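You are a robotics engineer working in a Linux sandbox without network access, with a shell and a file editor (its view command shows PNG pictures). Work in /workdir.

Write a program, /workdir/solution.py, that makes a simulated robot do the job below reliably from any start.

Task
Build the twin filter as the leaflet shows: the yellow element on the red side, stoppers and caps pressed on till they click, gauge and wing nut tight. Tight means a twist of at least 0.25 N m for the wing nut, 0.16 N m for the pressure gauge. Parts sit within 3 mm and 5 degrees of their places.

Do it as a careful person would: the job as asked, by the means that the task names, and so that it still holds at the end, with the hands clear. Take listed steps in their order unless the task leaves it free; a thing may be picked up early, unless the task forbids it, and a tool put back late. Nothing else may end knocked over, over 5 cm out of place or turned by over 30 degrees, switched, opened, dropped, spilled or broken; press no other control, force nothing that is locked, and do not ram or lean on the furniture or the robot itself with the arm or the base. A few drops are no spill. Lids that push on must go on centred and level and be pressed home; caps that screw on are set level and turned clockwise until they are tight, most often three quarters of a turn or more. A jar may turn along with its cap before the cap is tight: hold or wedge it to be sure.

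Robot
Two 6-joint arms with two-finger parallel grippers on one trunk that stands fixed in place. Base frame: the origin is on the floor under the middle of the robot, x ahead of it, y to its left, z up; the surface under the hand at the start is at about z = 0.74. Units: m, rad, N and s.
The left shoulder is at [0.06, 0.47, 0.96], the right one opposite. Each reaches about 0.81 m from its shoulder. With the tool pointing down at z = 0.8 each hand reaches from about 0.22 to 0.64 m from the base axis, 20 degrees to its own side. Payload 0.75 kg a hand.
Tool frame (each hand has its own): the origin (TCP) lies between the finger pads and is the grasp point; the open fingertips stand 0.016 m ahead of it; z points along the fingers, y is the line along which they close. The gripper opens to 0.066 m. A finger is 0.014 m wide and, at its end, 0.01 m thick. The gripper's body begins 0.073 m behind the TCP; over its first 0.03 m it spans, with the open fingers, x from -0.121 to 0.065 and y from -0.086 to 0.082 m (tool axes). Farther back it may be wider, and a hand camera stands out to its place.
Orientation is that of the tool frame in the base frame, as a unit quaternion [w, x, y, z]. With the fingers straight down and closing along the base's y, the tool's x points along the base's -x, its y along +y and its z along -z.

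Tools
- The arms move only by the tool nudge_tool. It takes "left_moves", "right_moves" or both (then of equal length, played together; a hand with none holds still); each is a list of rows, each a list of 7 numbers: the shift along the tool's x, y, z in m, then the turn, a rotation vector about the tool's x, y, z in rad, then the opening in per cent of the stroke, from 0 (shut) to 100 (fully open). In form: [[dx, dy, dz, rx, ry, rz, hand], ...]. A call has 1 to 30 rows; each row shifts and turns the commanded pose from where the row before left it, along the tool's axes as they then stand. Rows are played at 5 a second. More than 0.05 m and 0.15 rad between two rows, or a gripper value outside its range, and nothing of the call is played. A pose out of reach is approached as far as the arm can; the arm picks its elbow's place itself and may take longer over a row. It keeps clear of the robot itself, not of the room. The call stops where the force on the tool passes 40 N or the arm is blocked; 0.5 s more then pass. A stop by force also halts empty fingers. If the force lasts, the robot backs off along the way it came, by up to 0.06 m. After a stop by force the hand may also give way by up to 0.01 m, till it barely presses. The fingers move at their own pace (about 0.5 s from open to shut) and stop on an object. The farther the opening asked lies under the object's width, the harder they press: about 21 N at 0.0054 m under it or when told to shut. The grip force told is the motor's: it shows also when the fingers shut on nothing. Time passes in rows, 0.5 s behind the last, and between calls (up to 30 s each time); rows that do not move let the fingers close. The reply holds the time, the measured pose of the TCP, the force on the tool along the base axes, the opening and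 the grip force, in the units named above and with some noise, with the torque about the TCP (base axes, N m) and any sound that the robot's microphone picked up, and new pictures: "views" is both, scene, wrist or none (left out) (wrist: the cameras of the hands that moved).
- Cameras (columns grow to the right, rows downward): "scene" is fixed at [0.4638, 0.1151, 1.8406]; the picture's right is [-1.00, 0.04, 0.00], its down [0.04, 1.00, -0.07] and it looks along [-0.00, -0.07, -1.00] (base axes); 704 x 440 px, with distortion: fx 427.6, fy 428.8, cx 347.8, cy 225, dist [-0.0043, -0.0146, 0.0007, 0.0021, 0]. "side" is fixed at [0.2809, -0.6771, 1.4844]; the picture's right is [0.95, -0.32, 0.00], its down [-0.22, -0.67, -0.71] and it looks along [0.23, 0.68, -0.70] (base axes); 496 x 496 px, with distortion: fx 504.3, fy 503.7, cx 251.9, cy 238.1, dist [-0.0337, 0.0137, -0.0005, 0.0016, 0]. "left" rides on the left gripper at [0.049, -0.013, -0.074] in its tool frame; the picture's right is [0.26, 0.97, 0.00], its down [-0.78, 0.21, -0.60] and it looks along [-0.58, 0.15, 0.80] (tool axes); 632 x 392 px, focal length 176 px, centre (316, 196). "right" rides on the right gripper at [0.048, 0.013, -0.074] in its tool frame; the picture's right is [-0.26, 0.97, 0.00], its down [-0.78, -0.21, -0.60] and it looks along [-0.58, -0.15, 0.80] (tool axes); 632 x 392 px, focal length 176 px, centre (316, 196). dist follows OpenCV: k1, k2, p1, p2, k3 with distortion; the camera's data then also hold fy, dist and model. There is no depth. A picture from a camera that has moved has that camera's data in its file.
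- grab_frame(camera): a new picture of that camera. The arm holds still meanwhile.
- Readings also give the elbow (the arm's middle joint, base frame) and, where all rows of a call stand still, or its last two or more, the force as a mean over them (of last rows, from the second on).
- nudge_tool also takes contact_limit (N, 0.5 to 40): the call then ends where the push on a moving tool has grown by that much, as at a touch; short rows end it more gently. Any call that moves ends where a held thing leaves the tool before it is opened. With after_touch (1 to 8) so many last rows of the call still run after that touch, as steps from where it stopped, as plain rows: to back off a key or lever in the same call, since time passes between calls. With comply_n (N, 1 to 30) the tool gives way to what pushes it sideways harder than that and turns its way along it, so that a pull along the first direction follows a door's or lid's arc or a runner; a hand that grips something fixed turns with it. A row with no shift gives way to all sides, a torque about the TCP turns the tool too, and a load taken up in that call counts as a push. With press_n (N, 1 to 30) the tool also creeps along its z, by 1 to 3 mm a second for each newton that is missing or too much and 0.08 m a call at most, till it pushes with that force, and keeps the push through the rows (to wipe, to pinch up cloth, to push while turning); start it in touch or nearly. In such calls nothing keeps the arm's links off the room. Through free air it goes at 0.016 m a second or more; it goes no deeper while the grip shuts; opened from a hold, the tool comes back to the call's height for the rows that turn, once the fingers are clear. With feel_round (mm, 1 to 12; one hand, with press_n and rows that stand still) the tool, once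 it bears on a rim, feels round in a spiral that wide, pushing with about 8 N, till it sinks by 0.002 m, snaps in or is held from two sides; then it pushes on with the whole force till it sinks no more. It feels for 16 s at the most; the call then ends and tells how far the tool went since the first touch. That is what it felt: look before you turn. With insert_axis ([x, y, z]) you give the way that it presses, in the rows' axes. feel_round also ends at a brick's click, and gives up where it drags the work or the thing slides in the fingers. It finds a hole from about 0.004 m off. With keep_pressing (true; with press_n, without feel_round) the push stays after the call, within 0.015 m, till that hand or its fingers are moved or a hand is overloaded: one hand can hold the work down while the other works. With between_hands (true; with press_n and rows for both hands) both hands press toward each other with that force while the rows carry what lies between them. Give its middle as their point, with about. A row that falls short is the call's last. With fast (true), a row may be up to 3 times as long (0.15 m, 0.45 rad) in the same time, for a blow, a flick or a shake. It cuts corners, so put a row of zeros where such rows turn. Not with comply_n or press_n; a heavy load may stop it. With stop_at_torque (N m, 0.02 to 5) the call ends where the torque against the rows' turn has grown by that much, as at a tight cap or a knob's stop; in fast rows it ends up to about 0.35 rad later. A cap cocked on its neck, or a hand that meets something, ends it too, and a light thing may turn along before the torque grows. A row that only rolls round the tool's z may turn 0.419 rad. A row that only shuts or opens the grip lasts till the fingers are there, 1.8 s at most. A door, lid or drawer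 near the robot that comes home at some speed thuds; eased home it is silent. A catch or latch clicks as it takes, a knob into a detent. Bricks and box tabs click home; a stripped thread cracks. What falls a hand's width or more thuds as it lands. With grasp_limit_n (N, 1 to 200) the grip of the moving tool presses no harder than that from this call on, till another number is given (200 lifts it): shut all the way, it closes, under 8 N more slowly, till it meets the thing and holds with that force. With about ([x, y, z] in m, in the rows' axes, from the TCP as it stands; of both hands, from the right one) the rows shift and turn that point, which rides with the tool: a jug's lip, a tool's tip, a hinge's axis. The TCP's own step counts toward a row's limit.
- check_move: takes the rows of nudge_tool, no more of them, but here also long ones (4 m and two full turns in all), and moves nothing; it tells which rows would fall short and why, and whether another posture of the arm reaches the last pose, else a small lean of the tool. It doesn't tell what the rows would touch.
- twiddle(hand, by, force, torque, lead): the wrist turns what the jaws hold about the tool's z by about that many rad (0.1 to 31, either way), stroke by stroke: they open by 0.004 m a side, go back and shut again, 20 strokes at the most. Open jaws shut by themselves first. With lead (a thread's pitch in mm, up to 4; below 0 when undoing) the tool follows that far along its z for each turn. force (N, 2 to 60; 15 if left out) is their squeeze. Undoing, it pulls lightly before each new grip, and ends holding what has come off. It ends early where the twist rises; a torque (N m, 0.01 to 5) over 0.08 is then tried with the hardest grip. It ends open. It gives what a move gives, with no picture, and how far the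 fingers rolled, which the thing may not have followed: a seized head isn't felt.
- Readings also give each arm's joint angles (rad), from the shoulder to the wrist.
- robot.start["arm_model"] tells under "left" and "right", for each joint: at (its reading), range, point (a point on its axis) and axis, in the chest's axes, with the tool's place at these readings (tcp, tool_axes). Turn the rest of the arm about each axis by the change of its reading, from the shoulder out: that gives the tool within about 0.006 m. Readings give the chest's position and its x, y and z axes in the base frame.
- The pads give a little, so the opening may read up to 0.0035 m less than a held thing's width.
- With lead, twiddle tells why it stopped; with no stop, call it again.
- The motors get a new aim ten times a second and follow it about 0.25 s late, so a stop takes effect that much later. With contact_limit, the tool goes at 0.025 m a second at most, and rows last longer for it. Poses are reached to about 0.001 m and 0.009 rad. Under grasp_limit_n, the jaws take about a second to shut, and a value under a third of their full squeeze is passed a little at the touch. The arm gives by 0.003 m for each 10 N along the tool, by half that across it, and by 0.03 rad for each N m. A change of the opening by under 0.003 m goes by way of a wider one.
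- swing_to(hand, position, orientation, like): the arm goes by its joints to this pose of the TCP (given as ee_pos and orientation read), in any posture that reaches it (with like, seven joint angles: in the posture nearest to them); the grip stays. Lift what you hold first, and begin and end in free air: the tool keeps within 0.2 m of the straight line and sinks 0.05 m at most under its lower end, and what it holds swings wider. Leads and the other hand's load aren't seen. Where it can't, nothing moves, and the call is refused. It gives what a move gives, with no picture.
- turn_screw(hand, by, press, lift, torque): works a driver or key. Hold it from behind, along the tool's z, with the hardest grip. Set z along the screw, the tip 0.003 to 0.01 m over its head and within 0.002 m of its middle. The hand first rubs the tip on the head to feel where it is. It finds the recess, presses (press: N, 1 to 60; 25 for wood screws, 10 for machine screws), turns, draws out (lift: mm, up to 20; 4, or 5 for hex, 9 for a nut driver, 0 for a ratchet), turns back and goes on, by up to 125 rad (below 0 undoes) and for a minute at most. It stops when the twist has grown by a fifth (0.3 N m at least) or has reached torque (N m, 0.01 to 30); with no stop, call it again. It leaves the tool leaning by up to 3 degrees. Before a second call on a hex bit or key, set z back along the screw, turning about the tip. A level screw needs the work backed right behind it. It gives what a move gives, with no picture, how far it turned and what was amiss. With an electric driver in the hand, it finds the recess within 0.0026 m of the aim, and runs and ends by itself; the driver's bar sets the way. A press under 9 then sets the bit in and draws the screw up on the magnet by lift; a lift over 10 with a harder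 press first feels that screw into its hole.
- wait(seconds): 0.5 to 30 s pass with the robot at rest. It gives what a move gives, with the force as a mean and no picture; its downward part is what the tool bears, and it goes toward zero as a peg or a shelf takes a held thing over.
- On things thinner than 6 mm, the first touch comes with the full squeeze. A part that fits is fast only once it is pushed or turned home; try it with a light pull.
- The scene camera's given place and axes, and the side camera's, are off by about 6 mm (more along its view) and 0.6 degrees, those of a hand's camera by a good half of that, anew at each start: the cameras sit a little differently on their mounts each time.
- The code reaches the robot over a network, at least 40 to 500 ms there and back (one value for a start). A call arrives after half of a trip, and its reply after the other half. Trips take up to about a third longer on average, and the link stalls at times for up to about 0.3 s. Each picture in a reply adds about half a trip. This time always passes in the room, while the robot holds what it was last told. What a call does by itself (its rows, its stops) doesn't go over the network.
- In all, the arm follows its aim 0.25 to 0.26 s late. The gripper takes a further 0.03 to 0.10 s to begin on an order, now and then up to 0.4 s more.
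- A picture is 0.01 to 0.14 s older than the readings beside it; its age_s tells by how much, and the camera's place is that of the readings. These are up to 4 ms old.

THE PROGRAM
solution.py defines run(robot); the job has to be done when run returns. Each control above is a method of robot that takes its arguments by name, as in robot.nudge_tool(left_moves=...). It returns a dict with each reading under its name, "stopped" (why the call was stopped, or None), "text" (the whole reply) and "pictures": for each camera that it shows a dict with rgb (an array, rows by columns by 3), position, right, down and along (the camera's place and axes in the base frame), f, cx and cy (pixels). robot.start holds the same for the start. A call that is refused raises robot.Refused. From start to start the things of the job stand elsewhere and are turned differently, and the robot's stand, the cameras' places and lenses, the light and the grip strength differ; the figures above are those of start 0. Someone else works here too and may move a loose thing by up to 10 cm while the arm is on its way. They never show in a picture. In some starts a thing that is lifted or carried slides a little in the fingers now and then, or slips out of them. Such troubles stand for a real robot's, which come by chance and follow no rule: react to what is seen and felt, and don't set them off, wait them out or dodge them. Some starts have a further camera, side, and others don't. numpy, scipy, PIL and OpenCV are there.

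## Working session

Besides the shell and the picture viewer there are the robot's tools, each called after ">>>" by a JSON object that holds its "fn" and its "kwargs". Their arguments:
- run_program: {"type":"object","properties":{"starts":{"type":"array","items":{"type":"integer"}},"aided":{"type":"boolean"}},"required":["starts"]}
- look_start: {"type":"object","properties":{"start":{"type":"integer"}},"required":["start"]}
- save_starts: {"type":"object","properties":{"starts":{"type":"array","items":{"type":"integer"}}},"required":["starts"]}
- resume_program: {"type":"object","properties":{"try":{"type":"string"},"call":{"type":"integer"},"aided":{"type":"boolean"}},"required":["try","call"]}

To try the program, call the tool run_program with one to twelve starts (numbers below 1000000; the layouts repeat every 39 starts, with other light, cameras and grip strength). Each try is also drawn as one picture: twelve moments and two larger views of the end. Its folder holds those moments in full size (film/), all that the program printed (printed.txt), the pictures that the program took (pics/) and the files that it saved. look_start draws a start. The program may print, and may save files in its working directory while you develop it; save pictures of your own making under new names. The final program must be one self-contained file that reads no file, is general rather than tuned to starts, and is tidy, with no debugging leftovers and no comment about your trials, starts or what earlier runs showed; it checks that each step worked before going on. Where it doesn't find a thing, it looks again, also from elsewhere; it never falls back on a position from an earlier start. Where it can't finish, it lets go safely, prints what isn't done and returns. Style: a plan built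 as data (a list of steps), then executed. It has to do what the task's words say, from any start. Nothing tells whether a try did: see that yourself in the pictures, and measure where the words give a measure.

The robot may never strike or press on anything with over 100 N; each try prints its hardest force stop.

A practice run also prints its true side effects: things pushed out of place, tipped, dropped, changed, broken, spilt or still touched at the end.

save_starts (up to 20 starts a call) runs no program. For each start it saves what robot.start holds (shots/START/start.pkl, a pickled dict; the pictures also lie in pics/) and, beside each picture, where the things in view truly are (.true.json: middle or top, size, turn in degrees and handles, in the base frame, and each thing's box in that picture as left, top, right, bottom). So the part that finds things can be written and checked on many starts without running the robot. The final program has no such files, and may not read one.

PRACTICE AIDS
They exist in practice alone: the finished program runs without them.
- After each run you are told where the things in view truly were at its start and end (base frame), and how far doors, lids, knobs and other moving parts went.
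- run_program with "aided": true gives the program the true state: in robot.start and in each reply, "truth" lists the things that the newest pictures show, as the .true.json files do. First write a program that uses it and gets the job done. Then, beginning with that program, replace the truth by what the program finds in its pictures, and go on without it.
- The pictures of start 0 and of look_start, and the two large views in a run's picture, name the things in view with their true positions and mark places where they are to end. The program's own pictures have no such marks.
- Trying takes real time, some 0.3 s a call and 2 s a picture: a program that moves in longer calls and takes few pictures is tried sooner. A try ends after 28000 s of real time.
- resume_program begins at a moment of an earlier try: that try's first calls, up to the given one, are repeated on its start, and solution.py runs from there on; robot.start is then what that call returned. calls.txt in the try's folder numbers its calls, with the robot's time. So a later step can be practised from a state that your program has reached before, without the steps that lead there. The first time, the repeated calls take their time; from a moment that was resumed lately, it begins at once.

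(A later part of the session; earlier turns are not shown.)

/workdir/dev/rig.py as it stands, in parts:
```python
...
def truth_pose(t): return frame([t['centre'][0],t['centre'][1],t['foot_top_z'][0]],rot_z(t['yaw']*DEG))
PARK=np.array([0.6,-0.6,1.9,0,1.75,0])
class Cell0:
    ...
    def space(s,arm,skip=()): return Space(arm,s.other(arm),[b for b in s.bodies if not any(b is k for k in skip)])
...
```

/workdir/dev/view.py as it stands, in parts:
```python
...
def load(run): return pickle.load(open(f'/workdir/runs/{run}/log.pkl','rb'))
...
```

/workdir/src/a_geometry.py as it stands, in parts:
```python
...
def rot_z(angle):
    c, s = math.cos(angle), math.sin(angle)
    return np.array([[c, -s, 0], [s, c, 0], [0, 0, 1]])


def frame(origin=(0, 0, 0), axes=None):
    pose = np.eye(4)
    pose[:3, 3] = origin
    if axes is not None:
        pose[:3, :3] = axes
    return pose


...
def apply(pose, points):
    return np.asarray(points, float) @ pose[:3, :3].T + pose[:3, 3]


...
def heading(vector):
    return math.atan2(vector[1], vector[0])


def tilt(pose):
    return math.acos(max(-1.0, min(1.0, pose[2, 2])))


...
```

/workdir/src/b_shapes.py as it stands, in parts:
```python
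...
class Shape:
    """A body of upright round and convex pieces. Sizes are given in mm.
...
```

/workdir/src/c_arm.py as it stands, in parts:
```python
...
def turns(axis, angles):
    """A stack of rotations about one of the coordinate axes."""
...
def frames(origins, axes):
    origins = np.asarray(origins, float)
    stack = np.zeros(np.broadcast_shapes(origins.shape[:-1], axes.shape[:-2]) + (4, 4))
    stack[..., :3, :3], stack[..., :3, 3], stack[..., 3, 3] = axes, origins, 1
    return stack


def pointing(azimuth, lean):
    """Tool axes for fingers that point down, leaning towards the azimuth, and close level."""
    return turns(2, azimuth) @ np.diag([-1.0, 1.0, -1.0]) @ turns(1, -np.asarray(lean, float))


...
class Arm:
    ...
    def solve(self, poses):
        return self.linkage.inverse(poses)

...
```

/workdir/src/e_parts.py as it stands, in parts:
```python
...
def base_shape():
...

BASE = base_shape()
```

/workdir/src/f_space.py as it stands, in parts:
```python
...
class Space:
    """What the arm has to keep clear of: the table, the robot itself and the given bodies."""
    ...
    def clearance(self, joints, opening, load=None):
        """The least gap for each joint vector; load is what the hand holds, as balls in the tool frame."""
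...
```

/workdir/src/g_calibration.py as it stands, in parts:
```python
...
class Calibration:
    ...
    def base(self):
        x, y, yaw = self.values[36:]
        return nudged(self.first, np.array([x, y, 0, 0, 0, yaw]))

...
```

```bash
cd /workdir
python3 - <<'E'
p='src/e_parts.py';s=open(p).read()
s=s[:s.index('BASE = base_shape()')]+'''def circle(radius, z, x=0.0):
    angles = np.linspace(0, 2 * math.pi, max(12, int(1.5 * radius)) + 1)
    return [(x + radius * math.cos(angle), radius * math.sin(angle), z) for angle in angles]


def turned(*pieces, bands=(), pitch=2.0):
    """A round part from its pieces (radius, bore, bottom, top) and the bands (radius, z) round it."""
    return Shape([(0, 0, *piece) for piece in pieces], marks=[circle(*band) for band in bands], pitch=pitch)


def nut_shape():
    wing = [(8, 2.9), (13.1, 4.4), (23.6, 14.2), (23.8, 23.8), (19.2, 27), (11.1, 21.9), (7.6, 13)]
    marks = [[(side * x, y, z) for x, z in wing] for side in (-1, 1) for y in (-2.45, 2.45)]
    marks += [[(side * x, y, z) for y in (-2.45, 2.45)] for side in (-1, 1) for x, z in wing[2:6]]
    lumps = [[(side * x, y, z) for x, z in wing for y in (-2.45, 2.45)] for side in (-1, 1)]
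    return Shape([(0, 0, 8.7, 4.4, 0.7, 12.9)], marks=marks, lumps=lumps, pitch=1.5)


def yoke_shape():
    holes = [circle(radius, z, x) for x, radius in ((-58.1, 5.85), (0, 4.75), (58.1, 5.85)) for z in (0.4, 11.6)]
    return Shape(slabs=[(box(-75, 75, -12.9, 12.9), 0.4, 11.6)], marks=holes, pitch=2.0)


@dataclass(frozen=True)
class Grip:
    """A way to hold a part: its width there and how low the fingertips reach on it, in mm."""
    width: float
    tips: float
    along: float = 0.0
    azimuth: float = 0.0
    cost: float = 0.0


@dataclass(frozen=True, eq=False)
class Kind:
    """A sort of part. Its origin lies under its middle as it stands; sizes are in mm."""
    name: str
    shape: Shape
    height: float
    grips: tuple
    count: int = 1
    round: bool = True
    reversible: bool = False


BASE = base_shape()
CAP_SHAPE = turned((11.87, 0, 0.7, 17.2), pitch=1.5)
ELEMENT_SHAPE = turned((16.7, 7.6, 0.5, 74.9), bands=((16.7, 5.5), (16.7, 70.4)))
ELEMENT_GRIPS = (Grip(34, 53), Grip(34, 35, cost=0.6))

GAUGE = Kind("pressure gauge", turned((4.75, 0, 0.8, 8.9), (7.7, 0, 8.9, 17.6), (20, 0, 17.6, 33.7), (17.84, 0, 35, 35)),
             35, (Grip(40, 20),))
RED_CAP = Kind("red port cap", CAP_SHAPE, 18, (Grip(24, 4.5),))
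BLUE_CAP = Kind("blue port cap", CAP_SHAPE, 18, (Grip(24, 4.5),))
RING = Kind("seal ring", turned((26.75, 21.8, 0.8, 4.6)), 5, (Grip(54, 0.6),), count=2, reversible=True)
YELLOW_ELEMENT = Kind("yellow filter element", ELEMENT_SHAPE, 75, ELEMENT_GRIPS)
WHITE_ELEMENT = Kind("white filter element", ELEMENT_SHAPE, 75, ELEMENT_GRIPS)
STOPPER = Kind("green stopper", turned((7.1, 0, 1, 10.5), (15.96, 0, 10.5, 13.5), (7.64, 0, 13.5, 26.5), pitch=1.5),
               27, (Grip(16, 15.5), Grip(32, 6, cost=2)), count=2)
TUBE = Kind("polished tube", turned((24.8, 22.2, 1.2, 114.9), bands=((25.45, 23.3), (25.45, 81.8)), pitch=2.5),
            115, (Grip(50, 92), Grip(50, 60, cost=0.6)), count=2)
LID = Kind("tube lid", turned((21.35, 0, 2.5, 8.6), (26.25, 0, 8.6, 20.2), (4.7, 0, 20.2, 28.7)),
           30, (Grip(53, 8.5),), count=2)
YOKE = Kind("blue yoke", yoke_shape(), 12, (Grip(26, 1.5), Grip(26, 1.5, 18, cost=0.7), Grip(26, 1.5, -18, cost=0.7)),
            round=False, reversible=True)
NUT = Kind("wing nut", nut_shape(), 27, (Grip(48, 14, azimuth=math.pi / 2), Grip(18, 2.5, cost=0.3)), round=False)
KINDS = (YOKE, RED_CAP, BLUE_CAP, YELLOW_ELEMENT, WHITE_ELEMENT, LID, GAUGE, STOPPER, TUBE, RING, NUT)


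@dataclass(eq=False)
class Part:
    """One part as it is known: loose on the table, or fitted, with its pose on the base."""
    kind: Kind
    pose: np.ndarray
    on_base: np.ndarray = None

    @property
    def middle(self):
        return apply(self.pose, self.kind.shape.middle)


@dataclass(frozen=True)
class Step:
    """One step of the leaflet: a part, where its origin goes on the base (mm) and how it is put on.

    mouth is how far above that place the part first meets its seat, clear from how far above it is
    brought down; onto names the kind of part that it sits on, where that is not the base.
    """
    name: str
    kind: Kind
    place: tuple
    way: str
    mouth: float
    clear: float = 0.0
    onto: Kind = None
    twist: float = 0.0


SEATS = (("red", -58), ("blue", 58))
PLAN = [
    Step("screw in the pressure gauge", GAUGE, (0, -36, 32.3), "screw", 9, twist=0.16),
    Step("press the red cap on the red port", RED_CAP, (-82, -36, 32.2), "press", 14),
    Step("press the blue cap on the blue port", BLUE_CAP, (82, -36, 32.2), "press", 14),
    *[Step(f"lay a seal ring on the {side} side", RING, (x, 17.8, 29.8), "lay", 16, clear=39) for side, x in SEATS],
    Step("set the yellow element on the red side", YELLOW_ELEMENT, (-58, 17.8, 46), "lay", 22.5),
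    Step("set the white element on the blue side", WHITE_ELEMENT, (58, 17.8, 46), "lay", 22.5),
    Step("press a stopper into the yellow element", STOPPER, (-58, 17.8, 111), "press", 10, onto=YELLOW_ELEMENT),
    Step("press a stopper into the white element", STOPPER, (58, 17.8, 111), "press", 10, onto=WHITE_ELEMENT),
    *[Step(f"set a tube on the {side} side", TUBE, (x, 17.8, 34.8), "lay", 11, clear=103) for side, x in SEATS],
    *[Step(f"put a lid on the {side} side", LID, (x, 17.8, 141.8), "lay", 8, onto=TUBE) for side, x in SEATS],
    Step("lay the yoke over the rod and the lids", YOKE, (0, 17.8, 161.8), "lay", 22.6),
    Step("screw on the wing nut", NUT, (0, 17.8, 173.8), "screw", 10.6, twist=0.25),
]
'''
open(p,'w').write(s)
E
cat > src/h_grasps.py <<'E'
from g_calibration import *  #dev


# ---------------------------------------------------------------- choosing grasps

PAD = np.array([3.7, 0.0, 10.6]) * MM
TIP_CORNERS = np.array([[-4.2, 0, 5.2], [4.8, 0, 5.2]]) * MM
LEANS = np.arange(-180, 180, 10) * DEG
AZIMUTHS = np.arange(0, 360, 15) * DEG
GAPE = 13 * MM


@lru_cache(None)
def grasp_table(kind):
    """Tool poses in the part's frame, by grip, lean and azimuth, and each grip's width and cost."""
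    table = []
    for grip in kind.grips:
        azimuths = AZIMUTHS if kind.round else grip.azimuth + np.array([0, math.pi])
        axes = pointing(azimuths, LEANS[:, None])
        below = (-axes[..., 2, :] @ TIP_CORNERS.T).max(-1).clip(4.2 * MM)
        pads = turns(2, azimuths)[..., 0] * grip.along * MM + (grip.tips * MM + below)[..., None] * UP
        table.append(frames(pads - axes @ PAD, axes))
    return np.array(table)


def levelled(kind, pose):
    """The same resting part, right way up if it is reversible, its y level if it is round."""
    if kind.reversible and pose[2, 2] < 0:
        pose = pose @ frame(UP * kind.height * MM, np.diag([1.0, -1, -1]))
    if kind.round and tilt(pose) > 1 * DEG:
        pose = pose @ frame(axes=rot_z(heading(pose[2, :2])))
    return pose


def load_balls(kind, held):
    """A held part as balls in the tool frame."""
    points = kind.shape.points
    return np.c_[apply(held, points[::max(1, len(points) // 50)]), np.full(len(points[::max(1, len(points) // 50)]), 3 * MM)]


def rate_stands(space, tools, opening, way, rises):
    """What it costs to have the tool at each pose and at these distances from it along the way.

    Poses out of reach or in collision cost infinitely much; tight or awkward ones cost more.
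    """
    arm, shape = space.arm, tools.shape[:-2]
    tools, costs = tools.reshape(-1, 4, 4), np.full(int(np.prod(shape)), np.inf)
    ways = np.broadcast_to(way, shape + (3,)).reshape(-1, 3)
    poses = np.repeat(tools[None], len(rises) + 1, 0)
    poses[1:, :, :3, 3] += np.array(rises)[:, None, None] * ways
    joints = arm.solve(poses)
    room = arm.room(joints).min(0)
    good = np.flatnonzero((room > 0) & (tools[:, 2, 2] < 0.05) & (np.abs(np.diff(joints, axis=0)).max((0, 2)) < 1))
    if len(good):
        good = good[space.clearance(joints[0, good], opening) > -0.2 * MM]
    if len(good):
        gaps = space.clearance(joints[1:, good].reshape(-1, 6), opening).reshape(len(rises), -1).min(0)
        end = joints[0, good]
        awkward = (0.6 * np.arccos(-tools[good, 2, 2]) + 0.25 * end[:, 3] ** 2 + 0.03 * end[:, 5] ** 2
                   + 1.5 * np.exp(-room[good] / 0.12) + 1.5 * np.exp(-(end[:, 4] - JOINT_LOW[4]) / 0.2))
        costs[good] = np.where(gaps > 1.2 * MM, awkward + 8 * np.exp(-gaps / (2.2 * MM)), np.inf)
    return costs.reshape(shape)


def rate_picks(space, kind, pose):
    """The cost of each grasp of the table on a part that rests at this pose."""
    return np.array([grip.cost + rate_stands(space, pose @ tools, min(STROKE, grip.width * MM + GAPE), UP,
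                                             (5 * MM, 15 * MM, 35 * MM))
                     for grip, tools in zip(kind.grips, grasp_table(kind))])


def rate_placings(space, step, seat, hand_in_part, width):
    """Tool poses that hold the part on its seat, by how it is turned, and their costs."""
    spins = np.array([0, math.pi]) if step.kind is YOKE else AZIMUTHS
    tools = seat @ frames(np.zeros(3), turns(2, spins)) @ hand_in_part[..., None, :, :]
    top = (max(step.mouth, step.clear) + 12) * MM
    rises = np.linspace(5 * MM, top, math.ceil(top / 0.03) + 1)
    return tools, rate_stands(space, tools, min(STROKE, width + 8 * MM), UP, rises)
E
cat > tmp/feas.py <<'E'
import sys,json; sys.path[:0]=['dev']
from rig import *
from h_grasps import *
K={k.name:k for k in KINDS}
for n in range(39):
    s=pickle.load(open(f'shots/{n}/start.pkl','rb'));T=json.load(open(f'shots/{n}/pics/000_scene.true.json'))['things']
    class R: start=s
    arms=[Arm(R,h) for h in SIDES]
    for a,sg in zip(arms,(1,-1)): a.read=PARK*(sg,1,1,1,1,1)
    B=truth_pose(T[0]);parts=[Part(K[t['name']],truth_pose(t)) for t in T[1:]];out=[];t0=time.time()
    for st in PLAN:
        seat=B@frame(np.array(st.place)*MM);best=None
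        cands=[p for p in parts if p.kind is st.kind and p.on_base is None]
        if not cands: out.append('?');continue
        res=[]
        for a,o in (arms,arms[::-1]):
            S=Space(a,o,[(BASE,B)]+[(p.kind.shape,p.pose) for p in parts])
            pl=np.array([rate_placings(S,st,seat,tb[:,0],g.width*MM)[1].min(-1) for g,tb in zip(st.kind.grips,grasp_table(st.kind))])
            for p in cands:
                pk=rate_picks(S,st.kind,p.pose).min(-1);c=pk+pl;i=np.unravel_index(c.argmin(),c.shape);res.append((c[i],a.side,p,LEANS[i[1]]/DEG,pk.min(),pl.min()))
        c,side,p,lean,_,_=min(res,key=lambda r:r[0])
        if np.isfinite(c): out.append(f'{side[0]}{lean:.0f}'+('*' if c>6 else ''))
        else:
            p=min(res,key=lambda r:r[4])[2];out.append('[%s %.1f %.1f]'%(st.kind.name.split()[-1],min(r[4] for r in res),min(r[5] for r in res)))
        p.pose=seat;p.on_base=seat
    print(n,' '.join(out),'%.0fs'%(time.time()-t0),flush=True)
E
timeout 560 python3 tmp/feas.py
```

```text
0 r20 [cap inf 0.3] r40 l0 l-10 l0 l20 l0 l20 l30 r-70 r10 r40 r30 r30 3s
1 r40 l0 r30 l0 l-20 l0 l0 l0 l0 l0 l0 [lid 0.8 0.2] r30 r50 l30 4s
2 r0 r40 r0 l10 r30 l0 l10 l20 l20 l0 r10 r20 r0 r-10 r-20 4s
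3 r-10 r20 r40 l20 [ring 2.1 0.8] l20 l-60 l20 r0 l30 r-60 r20 r20 r-20 r-20 3s
4 r0 r10 r10 l10* l10 l10 l0 l-20 l0 r20 l10 r0 r0 r0 r-10 4s
5 r10 r20 r30 [ring inf 0.8] [ring inf 1.6] l0 r30 l0 l20 r10 l30 r10 r20 [yoke inf 0.3] r-20 3s
6 r-10 r20 r10 l0 l10* l20 l30 l0 r0 l20 r20 r30 r20 r20 r20 3s
7 r-10 l10 r0 r30 [ring inf 0.7] r10 l70 l20 l-50 r10 l-70 r10 r30 r-20 r0 4s
8 r0 r10 r0 l10 r-20 l10 l-40 l0 l30 r20 r30 r10 r20 [yoke inf 0.1] r0 4s
9 r0 [cap inf 0.2] r-10 l-30 [ring inf 0.7] [element inf 0.0] r0 r0 [stopper 0.6 0.1] r10 r20 r0 r20 r0 r-10 3s
10 l10 r20 r10 l-20 [ring inf 0.8] l20 l10 l0 l10 r30 r10 r30 r20 r-20 l0 4s
11 r10 r30 l20 l0 [ring 0.8 0.8] l10 l-40 l0 l20 l30 r50 r20 r20 r10 r10 5s
12 r20 l-10 r-10 l0 l-10 l0 l10 l0 l-10 l0 l10 l-40 r20 r40 r40 5s
13 r0 r10 r0 l10 [ring 0.8 0.7] l0 l-40 l0 l40 r20 r30 r10 r10 r0 r10 5s
14 r0 l50 r30 l-10 [ring inf 0.7] l20 l-40 l0 l20 r20 r30 r10 r10 r0 r0 5s
15 r0 r10 r0 l10 [ring 0.5 0.8] l0 l-40 l0 l-30 r20 r30 r10 r0 r30 r10 6s
16 r0 r30 r0 l10 [ring 1.1 0.7] r10 l-30 l0 l30 r20 r20 r10 r10 r10 r0 5s
17 r-20 r30 r50 l0 r10 l0 l0 l0 l-10 l0 r20 r30 r10 r-20 r20 5s
18 r0 r10 r0 l0 l50 l0 l-10 l0 l20 l20 r30 r10 r30 r-30 r-10 5s
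19 l0 r-30 l30 l-10 [ring 1.0 0.9] l0 r20 l0 r10 l10 r40 r30 r30 r-30 r30 4s
20 r-40 l0 l10 l0 l0 l0 l0 l0 l-10 r30 l40 r20 l30 r-30 r40 5s
21 r0 r10 r0 l10 [ring 1.6 0.8] l10 l-50 l10 r0 r20 r20 r20 r20 r-10 r-10 4s
22 r10 l50 r0 l20 [ring inf 0.8] l0 l-40 l0 l-30 l10 r30 r30 r20 r-20 l20 4s
23 r0 l30 r20 l0 l20 l10 l10 l-10 l20 l0 l20 r30 r20 r-20 r20 5s
24 r-10 r0 r0 [ring 0.8 0.8] l40 r20 l20 r10 l20 r10 r20 r0 r10 r0 r0 5s
25 r10 r30 r30 l0 l20 l0 l10 l0 l-10 l10 r20 r30 r10 r-20 l0 5s
26 r20 l10 r0 l0 l-10 l0 l0 l0 l0 l0 r20 r20 r-40 r10 r10 4s
27 r10 [cap inf 0.2] r10 l0 l20 l0 l10 l0 l-10 l10 l20 r30 r30 l30 l-10 4s
28 r0 [cap inf 0.4] r0 l-20 [ring 1.3 0.8] l10 r0 l-10 l-40 l20 r20 r20 r0 r10 r-10 3s
29 r10 [cap inf 0.2] r20 l10 l10* l20 l-30 l0 r0 l20 r20 r30 r10 r-20 r-20 3s
30 r0 [cap inf 0.3] r0 l20 [ring 1.2 0.7] r50 [element inf 0.0] l20 l60 r10 r40 r10 r20 r0 r0 3s
31 r-10 r0 r10 r-10 l30 r20 l-30 r0 r30 r0 r20 r0 r0 r0 r0 3s
32 r-10 r20 r0 l10 [ring 0.7 0.7] l10 r10 r0 l40 r10 r30 r0 r0 r0 r-20 4s
33 r30 r20 l10 l0 l0 l0 l0 l10 l-10 l20 l40 r0 r20 r10 r10 4s
34 r0 r10 r0 l10 [ring 0.8 0.7] l0 l-40 l0 r0 l10 r30 r10 r0 r-30 l30 5s
35 r0 r-20 r-30 l10 [ring 0.9 0.8] r-40 r30 l10 l30 r30 l40 r30 r0 r-20 r-20 3s
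36 r10 r-30 r50 l10 [ring inf 0.9] l0 l30 l0 l-20 l10 l40 r40 r10 r-30 r30 3s
37 r10 r-40 [cap inf 0.2] l30 [ring 1.3 0.7] r0 [element 0.5 0.0] r20 [stopper 0.7 0.1] r0 r10 r0 r10 r10 r0 5s
38 r20 r-30 r0 l0 l20 l20 l10 l0 l-10 l0 r20 l0 r30 r-30 r30 5s
```

```bash
cd /workdir; ls; ls src dev tmp runs; wc -l src/*.py dev/*.py
```

```text
dev
pics
runs
shots
solution.py
src
start0
tmp
dev:
__pycache__
ba.py
common.py
rig.py
view.py
x0.py

runs:
003_start3
005_start37
005_start9
006_start11
006_start3
006_start5
007_start11
007_start3
008_start11
008_start29
008_start3
008_start5

src:
__pycache__
a_geometry.py
b_shapes.py
c_arm.py
d_fitting.py
e_parts.py
f_space.py
g_calibration.py
h_grasps.py

tmp:
a.png
arms8.pkl
b.png
base0.py
base1.pkl
base1.py
base2.pkl
base2.py
c.png
cal1.py
cal2.py
cal3.py
close.py
col.py
dbg.py
feas.py
fing.py
fing2.py
fing3.py
fk.py
fr.py
hys.py
kp.py
m0.png
m1.png
m2.png
m3.png
mont.py
noise.py
parts1.py
t1.py
t_scan.py
up.py
views_007_start11.pkl
views_007_start3.pkl
views_008_start11.pkl
views_008_start29.pkl
views_008_start3.pkl
views_008_start5.pkl
  107 src/a_geometry.py
  110 src/b_shapes.py
  246 src/c_arm.py
  222 src/d_fitting.py
  142 src/e_parts.py
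  120 src/f_space.py
   62 src/g_calibration.py
   78 src/h_grasps.py
   32 dev/ba.py
   23 dev/common.py
   98 dev/rig.py
   33 dev/view.py
   65 dev/x0.py
 1338 total
```

```bash
cd /workdir; cat src/a_geometry.py src/b_shapes.py src/c_arm.py
```

```text
import math
from dataclasses import dataclass, field
from functools import lru_cache

import cv2
import numpy as np
from scipy.sparse.csgraph import dijkstra
from scipy.spatial import ConvexHull
from scipy.spatial.transform import Rotation

MM = 0.001
DEG = math.pi / 180
UP = np.array([0.0, 0.0, 1.0])
TABLE = 0.74
SIDES = ("left", "right")


# ---------------------------------------------------------------- rigid motions

def rot(vector):
    return cv2.Rodrigues(np.asarray(vector, float).reshape(3, 1))[0]


def rotvec(matrix):
    return Rotation.from_matrix(matrix).as_rotvec()


def rot_y(angle):
    c, s = math.cos(angle), math.sin(angle)
    return np.array([[c, 0, s], [0, 1, 0], [-s, 0, c]])


def rot_z(angle):
    c, s = math.cos(angle), math.sin(angle)
    return np.array([[c, -s, 0], [s, c, 0], [0, 0, 1]])


def frame(origin=(0, 0, 0), axes=None):
    pose = np.eye(4)
    pose[:3, 3] = origin
    if axes is not None:
        pose[:3, :3] = axes
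    return pose


def inverse(pose):
    return frame(-pose[:3, :3].T @ pose[:3, 3], pose[:3, :3].T)


def apply(pose, points):
    return np.asarray(points, float) @ pose[:3, :3].T + pose[:3, 3]


def shifted(pose, shift):
    return frame(pose[:3, 3] + shift, pose[:3, :3])


def nudged(pose, twist):
    """The pose shifted by twist[:3] and turned about its own origin by twist[3:]."""
    return frame(pose[:3, 3] + twist[:3], rot(twist[3:]) @ pose[:3, :3])


def offset(start, end):
    """The twist that takes start to end, see nudged."""
    return np.r_[end[:3, 3] - start[:3, 3], rotvec(end[:3, :3] @ start[:3, :3].T)]


def norm(vector):
    return float(np.linalg.norm(vector))


def unit(vector):
    return np.asarray(vector, float) / max(norm(vector), 1e-12)


def skew(v):
    return np.array([[0, -v[2], v[1]], [v[2], 0, -v[0]], [-v[1], v[0], 0.0]])


def lever(arm):
    """Maps a twist about one point to the same motion about a point that lies arm away."""
    matrix = np.eye(6)
    matrix[:3, 3:] = -skew(arm)
    return matrix


def turn_between(start, end):
    """The smallest turn, as a rotation vector, that takes one direction to the other."""
    axis = np.cross(start, end)
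    return unit(axis) * math.atan2(norm(axis), float(np.dot(start, end)))


def wrap(angle, period=2 * math.pi):
    return (angle + period / 2) % period - period / 2


def heading(vector):
    return math.atan2(vector[1], vector[0])


def tilt(pose):
    return math.acos(max(-1.0, min(1.0, pose[2, 2])))


def spread(shift, turn):
    """The covariance of a twist, from standard deviations in mm and degrees."""
    return np.diag(np.r_[np.broadcast_to(shift, 3) * MM, np.broadcast_to(turn, 3) * DEG] ** 2)
from a_geometry import *  #dev


# ---------------------------------------------------------------- shapes

class Shape:
    """A body of upright round and convex pieces. Sizes are given in mm.

    rounds: (x, y, radius, bore radius, bottom, top); slabs: (outline, bottom, top), the
    outline counter-clockwise; marks: polylines that show as edges but hide nothing;
    lumps: corner lists of convex pieces that hide but show no edges.
    """

    def __init__(self, rounds=(), slabs=(), marks=(), lumps=(), pitch=3.0):
        self.rounds = np.array(rounds, float).reshape(-1, 6) * MM
        self.slabs = [(np.array(outline, float) * MM, low * MM, high * MM) for outline, low, high in slabs]
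        self.pitch = pitch * MM
        lines, circles = [np.array(mark, float) * MM for mark in marks], []
        for outline, low, high in self.slabs:
            loop = np.vstack([outline, outline[:1]])
            lines += [np.c_[loop, np.full(len(loop), z)] for z in (low, high)]
            lines += [np.array([[x, y, low], [x, y, high]]) for x, y in outline if high - low > 2 * self.pitch]
        for x, y, radius, bore, low, high in self.rounds:
            heights = (low, high) if high - low > 1.5 * MM else (high,)
            circles += [(x, y, r, z) for r in (radius, bore) if r > 0 for z in heights]
        samples = [self.along(a, b) for line in lines for a, b in zip(line, line[1:])]
        samples += [self.around(*circle) for circle in circles]
        self.points = np.vstack([points for points, _ in samples])
        self.tangents = np.vstack([tangents for _, tangents in samples])
        self.low, self.high = self.points.min(0), self.points.max(0)
        self.middle = (self.low + self.high) / 2
        self.reach = float(np.linalg.norm(self.points - self.middle, axis=1).max())
        self.lumps = [np.array(lump, float) * MM for lump in lumps]
        hulls = [np.unique(ConvexHull(lump).equations.round(7), axis=0) for lump in self.lumps]
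        self.planes = [self.faces(*slab) for slab in self.slabs] + [(hull[:, :3], -hull[:, 3]) for hull in hulls]

    def along(self, start, end):
        count = max(1, int(norm(end - start) / self.pitch / 1.5))
        share = (np.arange(count)[:, None] + 0.5) / count
        return start + share * (end - start), np.tile(unit(end - start), (count, 1))

    def around(self, x, y, radius, z):
        count = max(12, int(2 * math.pi * radius / self.pitch))
        angle = np.arange(count) * 2 * math.pi / count
        cos, sin = np.cos(angle), np.sin(angle)
        return np.c_[x + radius * cos, y + radius * sin, np.full(count, z)], np.c_[-sin, cos, 0 * cos]

    @staticmethod
    def faces(outline, low, high):
        side = np.roll(outline, -1, 0) - outline
        normals = np.c_[side[:, 1], -side[:, 0], np.zeros(len(side))] / np.linalg.norm(side, axis=1)[:, None]
        return np.vstack([normals, UP, -UP]), np.r_[(normals[:, :2] * outline).sum(1), high, -low]

    def edges(self, eye):
        """Points and tangents of all edges, the round pieces' outlines from this eye included."""
        points, tangents = [self.points], [self.tangents]
        for x, y, radius, _, low, high in self.rounds:
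            if high - low < 3.5 * MM:
                continue
            away = eye[:2] - (x, y)
            half = math.acos(min(1.0, radius / max(norm(away), 1e-6)))
            for angle in (heading(away) - half, heading(away) + half):
                foot = np.array([x + radius * math.cos(angle), y + radius * math.sin(angle), low])
                line = self.along(foot, foot + UP * (high - low))
                points.append(line[0])
                tangents.append(line[1])
        return np.vstack(points), np.vstack(tangents)

    def hides(self, points, eye, grow=-0.3 * MM):
        """Which of the points the body, grown by that much, hides from the eye."""
        ray = eye - points
        ray = np.where(np.abs(ray) < 1e-9, 1e-9, ray)
        hidden = np.zeros(len(points), bool)
        for normals, limits in self.planes:
            rate = ray @ normals.T
            step = (limits + grow - points @ normals.T) / np.where(np.abs(rate) < 1e-12, 1e-12, rate)
            enter = np.where(rate < 0, step, 0).max(1).clip(0)
            hidden |= np.where(rate >= 0, step, 1).min(1) > enter
        if len(self.rounds):
            x, y, radius, bore, low, high = self.rounds.T[:, :, None]
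            dx, dy = points[:, 0] - x, points[:, 1] - y
            flat = ray[:, 0] ** 2 + ray[:, 1] ** 2
            nearest = -(dx * ray[:, 0] + dy * ray[:, 1]) / flat
            miss = (dx ** 2 + dy ** 2) / flat - nearest ** 2
            outer = np.sqrt(((radius + grow) ** 2 / flat - miss).clip(0))
            inner = np.sqrt((((bore > 0) * (bore - grow).clip(0)) ** 2 / flat - miss).clip(0))
            bottom, top = (low - grow - points[:, 2]) / ray[:, 2], (high + grow - points[:, 2]) / ray[:, 2]
            enter = np.maximum(np.minimum(bottom, top), nearest - outer).clip(0)
            leave = np.minimum(np.maximum(bottom, top), nearest + outer).clip(None, 1)
            hidden |= ((leave > enter) & ((enter < nearest - inner) | (leave > nearest + inner))).any(0)
        return hidden

    def distance(self, points):
        """How far each point lies from the body, bores counted as filled; below 0 inside."""
        best = np.full(len(points), 1.0)
        for normals, limits in self.planes:
            best = np.minimum(best, (points @ normals.T - limits).max(1))
        for x, y, radius, _, low, high in self.rounds:
            side = np.hypot(points[:, 0] - x, points[:, 1] - y) - radius
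            end = np.maximum(low - points[:, 2], points[:, 2] - high)
            best = np.minimum(best, np.hypot(side.clip(0), end.clip(0)) + np.maximum(side, end).clip(None, 0))
        return best


def box(x0, x1, y0, y1, corner=0.0):
    if not corner:
        return [(x0, y0), (x1, y0), (x1, y1), (x0, y1)]
    c = corner
    return [(x0 + c, y0), (x1 - c, y0), (x1, y0 + c), (x1, y1 - c),
            (x1 - c, y1), (x0 + c, y1), (x0, y1 - c), (x0, y0 + c)]
from b_shapes import *  #dev


# ---------------------------------------------------------------- the arms

SHOULDER = np.array([0.06, 0.47, 0.0])
UPPER_ARM = np.array([0.0596, 0.0, 0.3])
FOREARM = 0.3
HAND = 0.1997
STROKE = 0.066
JOINT_LOW = np.array([-2.9, -1.7, 0.42, -2.9, 0.1, -2.97])
JOINT_HIGH = np.array([2.9, 1.17, 2.95, 2.9, 2.14, 2.97])
STIFFNESS = np.array([43.0, 265.0, 227.0, 10.0, 37.0, 10.4])
LINK_WEIGHTS = (7.8, 10.9, 11.3)
ROW_SHIFT, ROW_TURN, MOST_ROWS = 0.045, 0.14, 30


class Trouble(Exception):
    """A step did not go as planned; it may be tried again."""


def turns(axis, angles):
    """A stack of rotations about one of the coordinate axes."""
    cos, sin = np.cos(angles), np.sin(angles)
    a, b = (axis + 1) % 3, (axis + 2) % 3
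    stack = np.zeros(np.shape(angles) + (3, 3))
    stack[..., axis, axis] = 1
    stack[..., a, a], stack[..., a, b], stack[..., b, a], stack[..., b, b] = cos, -sin, sin, cos
    return stack


def frames(origins, axes):
    origins = np.asarray(origins, float)
    stack = np.zeros(np.broadcast_shapes(origins.shape[:-1], axes.shape[:-2]) + (4, 4))
    stack[..., :3, :3], stack[..., :3, 3], stack[..., 3, 3] = axes, origins, 1
    return stack


def pointing(azimuth, lean):
    """Tool axes for fingers that point down, leaning towards the azimuth, and close level."""
    return turns(2, azimuth) @ np.diag([-1.0, 1.0, -1.0]) @ turns(1, -np.asarray(lean, float))


class Linkage:
    """The geometry of one arm. Joint vectors and poses may come in stacks."""

    def __init__(self, root):
        self.root, self.shoulder = root, root[:3, 3]

    def links(self, joints):
        """Elbow, wrist, tool pose and the six joint axes."""
        chain, axes = self.root[:3, :3], []
        for index, axis in enumerate((2, 1, 1, 2, 1, 2)):
            chain = chain @ turns(axis, joints[..., index])
            axes.append(chain[..., axis])
            if index == 1:
                elbow = self.shoulder + chain @ UPPER_ARM
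        wrist = elbow + FOREARM * axes[3]
        return elbow, wrist, frames(wrist + HAND * axes[5], chain), np.stack(axes, -2)

    def forward(self, joints):
        return self.links(joints)[2]

    def inverse(self, poses):
        """Joint angles for tool poses, elbow up; a wrist out of reach gives a straight elbow."""
        poses = inverse(self.root) @ poses
        x, y, z = np.moveaxis(poses[..., :3, 3] - HAND * poses[..., :3, 2], -1, 0)
        upper, kink = norm(UPPER_ARM), math.atan2(UPPER_ARM[0], UPPER_ARM[2])
        bend = np.arccos(((x * x + y * y + z * z - upper ** 2 - FOREARM ** 2) / (2 * upper * FOREARM)).clip(-1, 1))
        waist = np.arctan2(y, x)
        lift = np.arctan2(np.hypot(x, y), z) - np.arctan2(FOREARM * np.sin(bend), upper + FOREARM * np.cos(bend))
        rest = np.swapaxes(turns(2, waist) @ turns(1, lift + bend), -1, -2) @ poses[..., :3, :3]
        return np.stack([waist, lift - kink, bend + kink, np.arctan2(rest[..., 1, 2], rest[..., 0, 2]),
                         np.arccos(rest[..., 2, 2].clip(-1, 1)), np.arctan2(rest[..., 2, 1], -rest[..., 2, 0])], -1)

    def jacobian(self, joints):
        """The tool's twist for each joint's turn, one joint a column."""
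        elbow, wrist, tool, axes = self.links(joints)
        pivots = np.array([self.shoulder, self.shoulder, elbow, wrist, wrist, wrist])
        return np.c_[np.cross(axes, tool[:3, 3] - pivots), axes].T

    def burden(self, joints):
        """The torque of the arm's own weight on each joint."""
        elbow, wrist, tool, axes = self.links(joints)
        pivots = np.array([self.shoulder, self.shoulder, elbow, wrist, wrist, wrist])
        centres = (0.24 * self.shoulder + 0.76 * elbow, (elbow + wrist) / 2, apply(tool, (-0.01, 0, -0.11)))
        torque = np.zeros(6)
        for centre, weight, carriers in zip(centres, LINK_WEIGHTS, (2, 3, 6)):
            torque[:carriers] -= weight * np.cross(axes, centre - pivots)[:carriers, 2]
        return torque


class Play:
    """Learns how far each joint's command has to lead the joint, for sag and for friction.

    The lead is: drift + sag * load + sense * (friction + growth * |load|). A Kalman filter keeps
    these terms, and with them the error of the commanded pose, which the robot does not tell.
    """

    def __init__(self):
        drift, sag = [0, 0, 5e-3, 0, 0, 0], [0, -0.5, -0.5, -0.1, -0.1, 0]
        friction, growth = [3.5e-3, 12e-3, 4e-3, 3.5e-3, 4.5e-3, 3.5e-3], [0, 0.25, 0.3, 0.1, 0.1, 0]
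        self.terms = np.r_[drift, sag, friction, growth]
        doubt = np.r_[[0.002] * 3, [0.01] * 3, [3e-3] * 6, [0.2] * 6, 1e-3, 4e-3, 3e-3, [1.5e-3] * 3, [0.1] * 6]
        self.cov = np.diag(doubt ** 2)

    @staticmethod
    def basis(load, sense):
        return np.hstack([np.eye(6), np.diag(load), np.diag(sense), np.diag(sense * np.abs(load))])

    def lead(self, load, sense):
        return self.basis(load, sense) @ self.terms

    def forget_command(self):
        self.cov[:6], self.cov[:, :6] = 0, 0
        self.cov[:6, :6] = spread(1.5, 0.3)

    def learn(self, lead, load, sense, travel, jacobian):
        """Takes in the lead seen after a free move; gives the twist by which the command is off."""
        self.cov[6:12, 6:12] += np.eye(6) * 3e-3 ** 2 * min(1.0, 0.02 + norm(travel))
        basis = self.basis(load, sense)
        rows = np.hstack([-np.linalg.inv(jacobian), basis])
        scatter = np.where(np.abs(travel) > 2e-3, 2e-3, 6e-3)
        gain = self.cov @ rows.T @ np.linalg.inv(rows @ self.cov @ rows.T + np.diag(scatter ** 2))
        change = gain @ (lead - basis @ self.terms)
        self.cov -= gain @ rows @ self.cov
        self.terms += change[6:]
        return change[:6]


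class Arm:
    """Moves one arm along joint paths. Joints and poses are the true ones: readings plus offsets."""

    def __init__(self, robot, side):
        self.robot, self.side = robot, side
        sign = 1 if side == "left" else -1
        self.linkage = self.nominal = Linkage(frame(np.round(robot.start["chest position"], 2) + SHOULDER * (1, sign, 1)))
        self.signs = np.array([-sign, 1, 1, -sign, 1, -sign])
        right, down = np.array([0.256 * sign, 0.9667, 0]), np.array([-0.7757, 0.2056 * sign, -0.5966])
        axes = Rotation.from_matrix(np.array([right, down, np.cross(right, down)]).T).as_matrix()
        self.mount = frame((0.0486, -0.013 * sign, -0.074), axes)
        self.offsets, self.sense, self.play = np.zeros(6), np.zeros(6), Play()
        self.jaws, self.heard = STROKE, []
        self.take(robot.start)
        self.command = self.nominal.forward(self.read)

    def take(self, reply):
        self.reply = reply
        self.read = np.array(reply[self.side + "_joint angles"])[[0, 1, 3, 4, 5, 6]] * self.signs
        self.opening = reply[self.side + "_opening"]
        self.heard += [line for line in reply["text"].lower().splitlines() if line.startswith("sound")]

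    @property
    def joints(self):
        return self.read + self.offsets

    @property
    def pose(self):
        return self.linkage.forward(self.joints)

    def solve(self, poses):
        return self.linkage.inverse(poses)

    def room(self, joints):
        """How far the joints are from the nearest end of their ranges; below 0 out of reach."""
        read = joints - self.offsets
        return np.minimum(np.minimum(read - JOINT_LOW, JOINT_HIGH - read).min(-1), joints[..., 2] - JOINT_LOW[2])

    def aim(self, joints, sense):
        """The joint command under which the arm comes to rest at these joints."""
        return joints - self.offsets + self.play.lead(self.linkage.burden(joints) / STIFFNESS, sense)

    def lag(self):
        """How far each joint stands behind its command, beyond its play."""
        return self.nominal.inverse(self.command) - self.aim(self.joints, self.sense)

    def send(self, aims, **options):
        """Plays joint commands as rows of tool moves; a stop ends them with Trouble."""
        poses, last = [], self.command
        for goal in self.nominal.forward(np.array(aims)):
            twist = offset(last, goal)
            count = math.ceil(max(norm(twist[:3]) / ROW_SHIFT, norm(twist[3:]) / ROW_TURN, 1e-3))
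            poses += [nudged(last, twist * (index + 1) / count) for index in range(count)]
            last = goal
        while poses:
            rows = []
            for pose in poses[:MOST_ROWS]:
                step, self.command = inverse(self.command) @ pose, pose
                rows.append([*map(float, step[:3, 3]), *map(float, rotvec(step[:3, :3])), 100 * self.jaws / STROKE])
            poses = poses[MOST_ROWS:]
            self.take(self.robot.nudge_tool(**{self.side + "_moves": rows}, views="none", **options))
            if "out of reach" in self.reply["text"] and not self.reply["stopped"]:
                self.command = self.nominal.forward(self.aim(self.joints, self.sense))
                self.play.forget_command()
            if self.reply["stopped"]:
                self.command, self.sense = self.nominal.forward(self.read), np.zeros(6)
                self.play.forget_command()
                raise Trouble(f"the {self.side} arm was stopped: {self.reply['stopped']}")

    def follow(self, path, wrench=None, free=True, **options):
        """Goes through the joint waypoints, taking up each joint's play before it turns back.

        A wrench (force and torque about the TCP) is what the tool is to exert at the end.
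        """
        start = here = self.joints
        aims = []
        for index, goal in enumerate(path):
            sense = np.where(np.abs(goal - here) > 1e-3, np.sign(goal - here), self.sense)
            if index == 0 and norm(sense - self.sense) > 0 and len(path) > 1:
                aims.append(self.aim(here, sense))
            self.sense, here = sense, goal
            aims.append(self.aim(goal, sense))
        if wrench is not None:
            aims[-1] = aims[-1] + self.linkage.jacobian(here).T @ wrench / STIFFNESS
        self.send(aims, **options)
        if free and wrench is None and np.abs(self.lag()).max() < 0.06:
            aimed, reach = self.nominal.inverse(self.command), self.command[:3, 3] - self.nominal.shoulder
            twist = self.play.learn(aimed - self.read, self.linkage.burden(self.joints) / STIFFNESS, self.sense,
                                    self.joints - start, lever(-reach) @ self.nominal.jacobian(aimed))
            self.command = nudged(self.command, lever(reach) @ twist)

    def line(self, goal, pitch=0.01, start=None):
        """Joint waypoints for a straight move of the tool."""
        start = self.pose if start is None else start
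        twist = offset(start, goal)
        count = math.ceil(max(norm(twist[:3]), 0.15 * norm(twist[3:]), 1e-6) / pitch)
        return self.solve(np.array([nudged(start, twist * (index + 1) / count) for index in range(count)]))

    def glide(self, goal, pitch=0.01, **options):
        path = self.line(goal, pitch)
        if self.room(path).min() < -0.06:
            raise Trouble(f"the {self.side} arm cannot reach that far")
        self.follow(path, **options)

    def settle(self, goal, within=0.8 * MM, point=(0, 0, 0), tries=6):
        """Corrects the pose till that point of the tool is where it should be; gives the miss."""
        for attempt in range(tries + 1):
            miss = norm(apply(goal, point) - apply(self.pose, point))
            if attempt == tries or (miss < within and norm(offset(self.pose, goal)[3:]) < 0.6 * DEG):
                return miss
            self.glide(goal)

    def grip(self, width, **options):
        """Opens or shuts the jaws where the arm stands and waits till they are there."""
        self.jaws = min(max(width, 0.0), STROKE)
        self.send([self.nominal.inverse(self.command)] * 3, **options)
```

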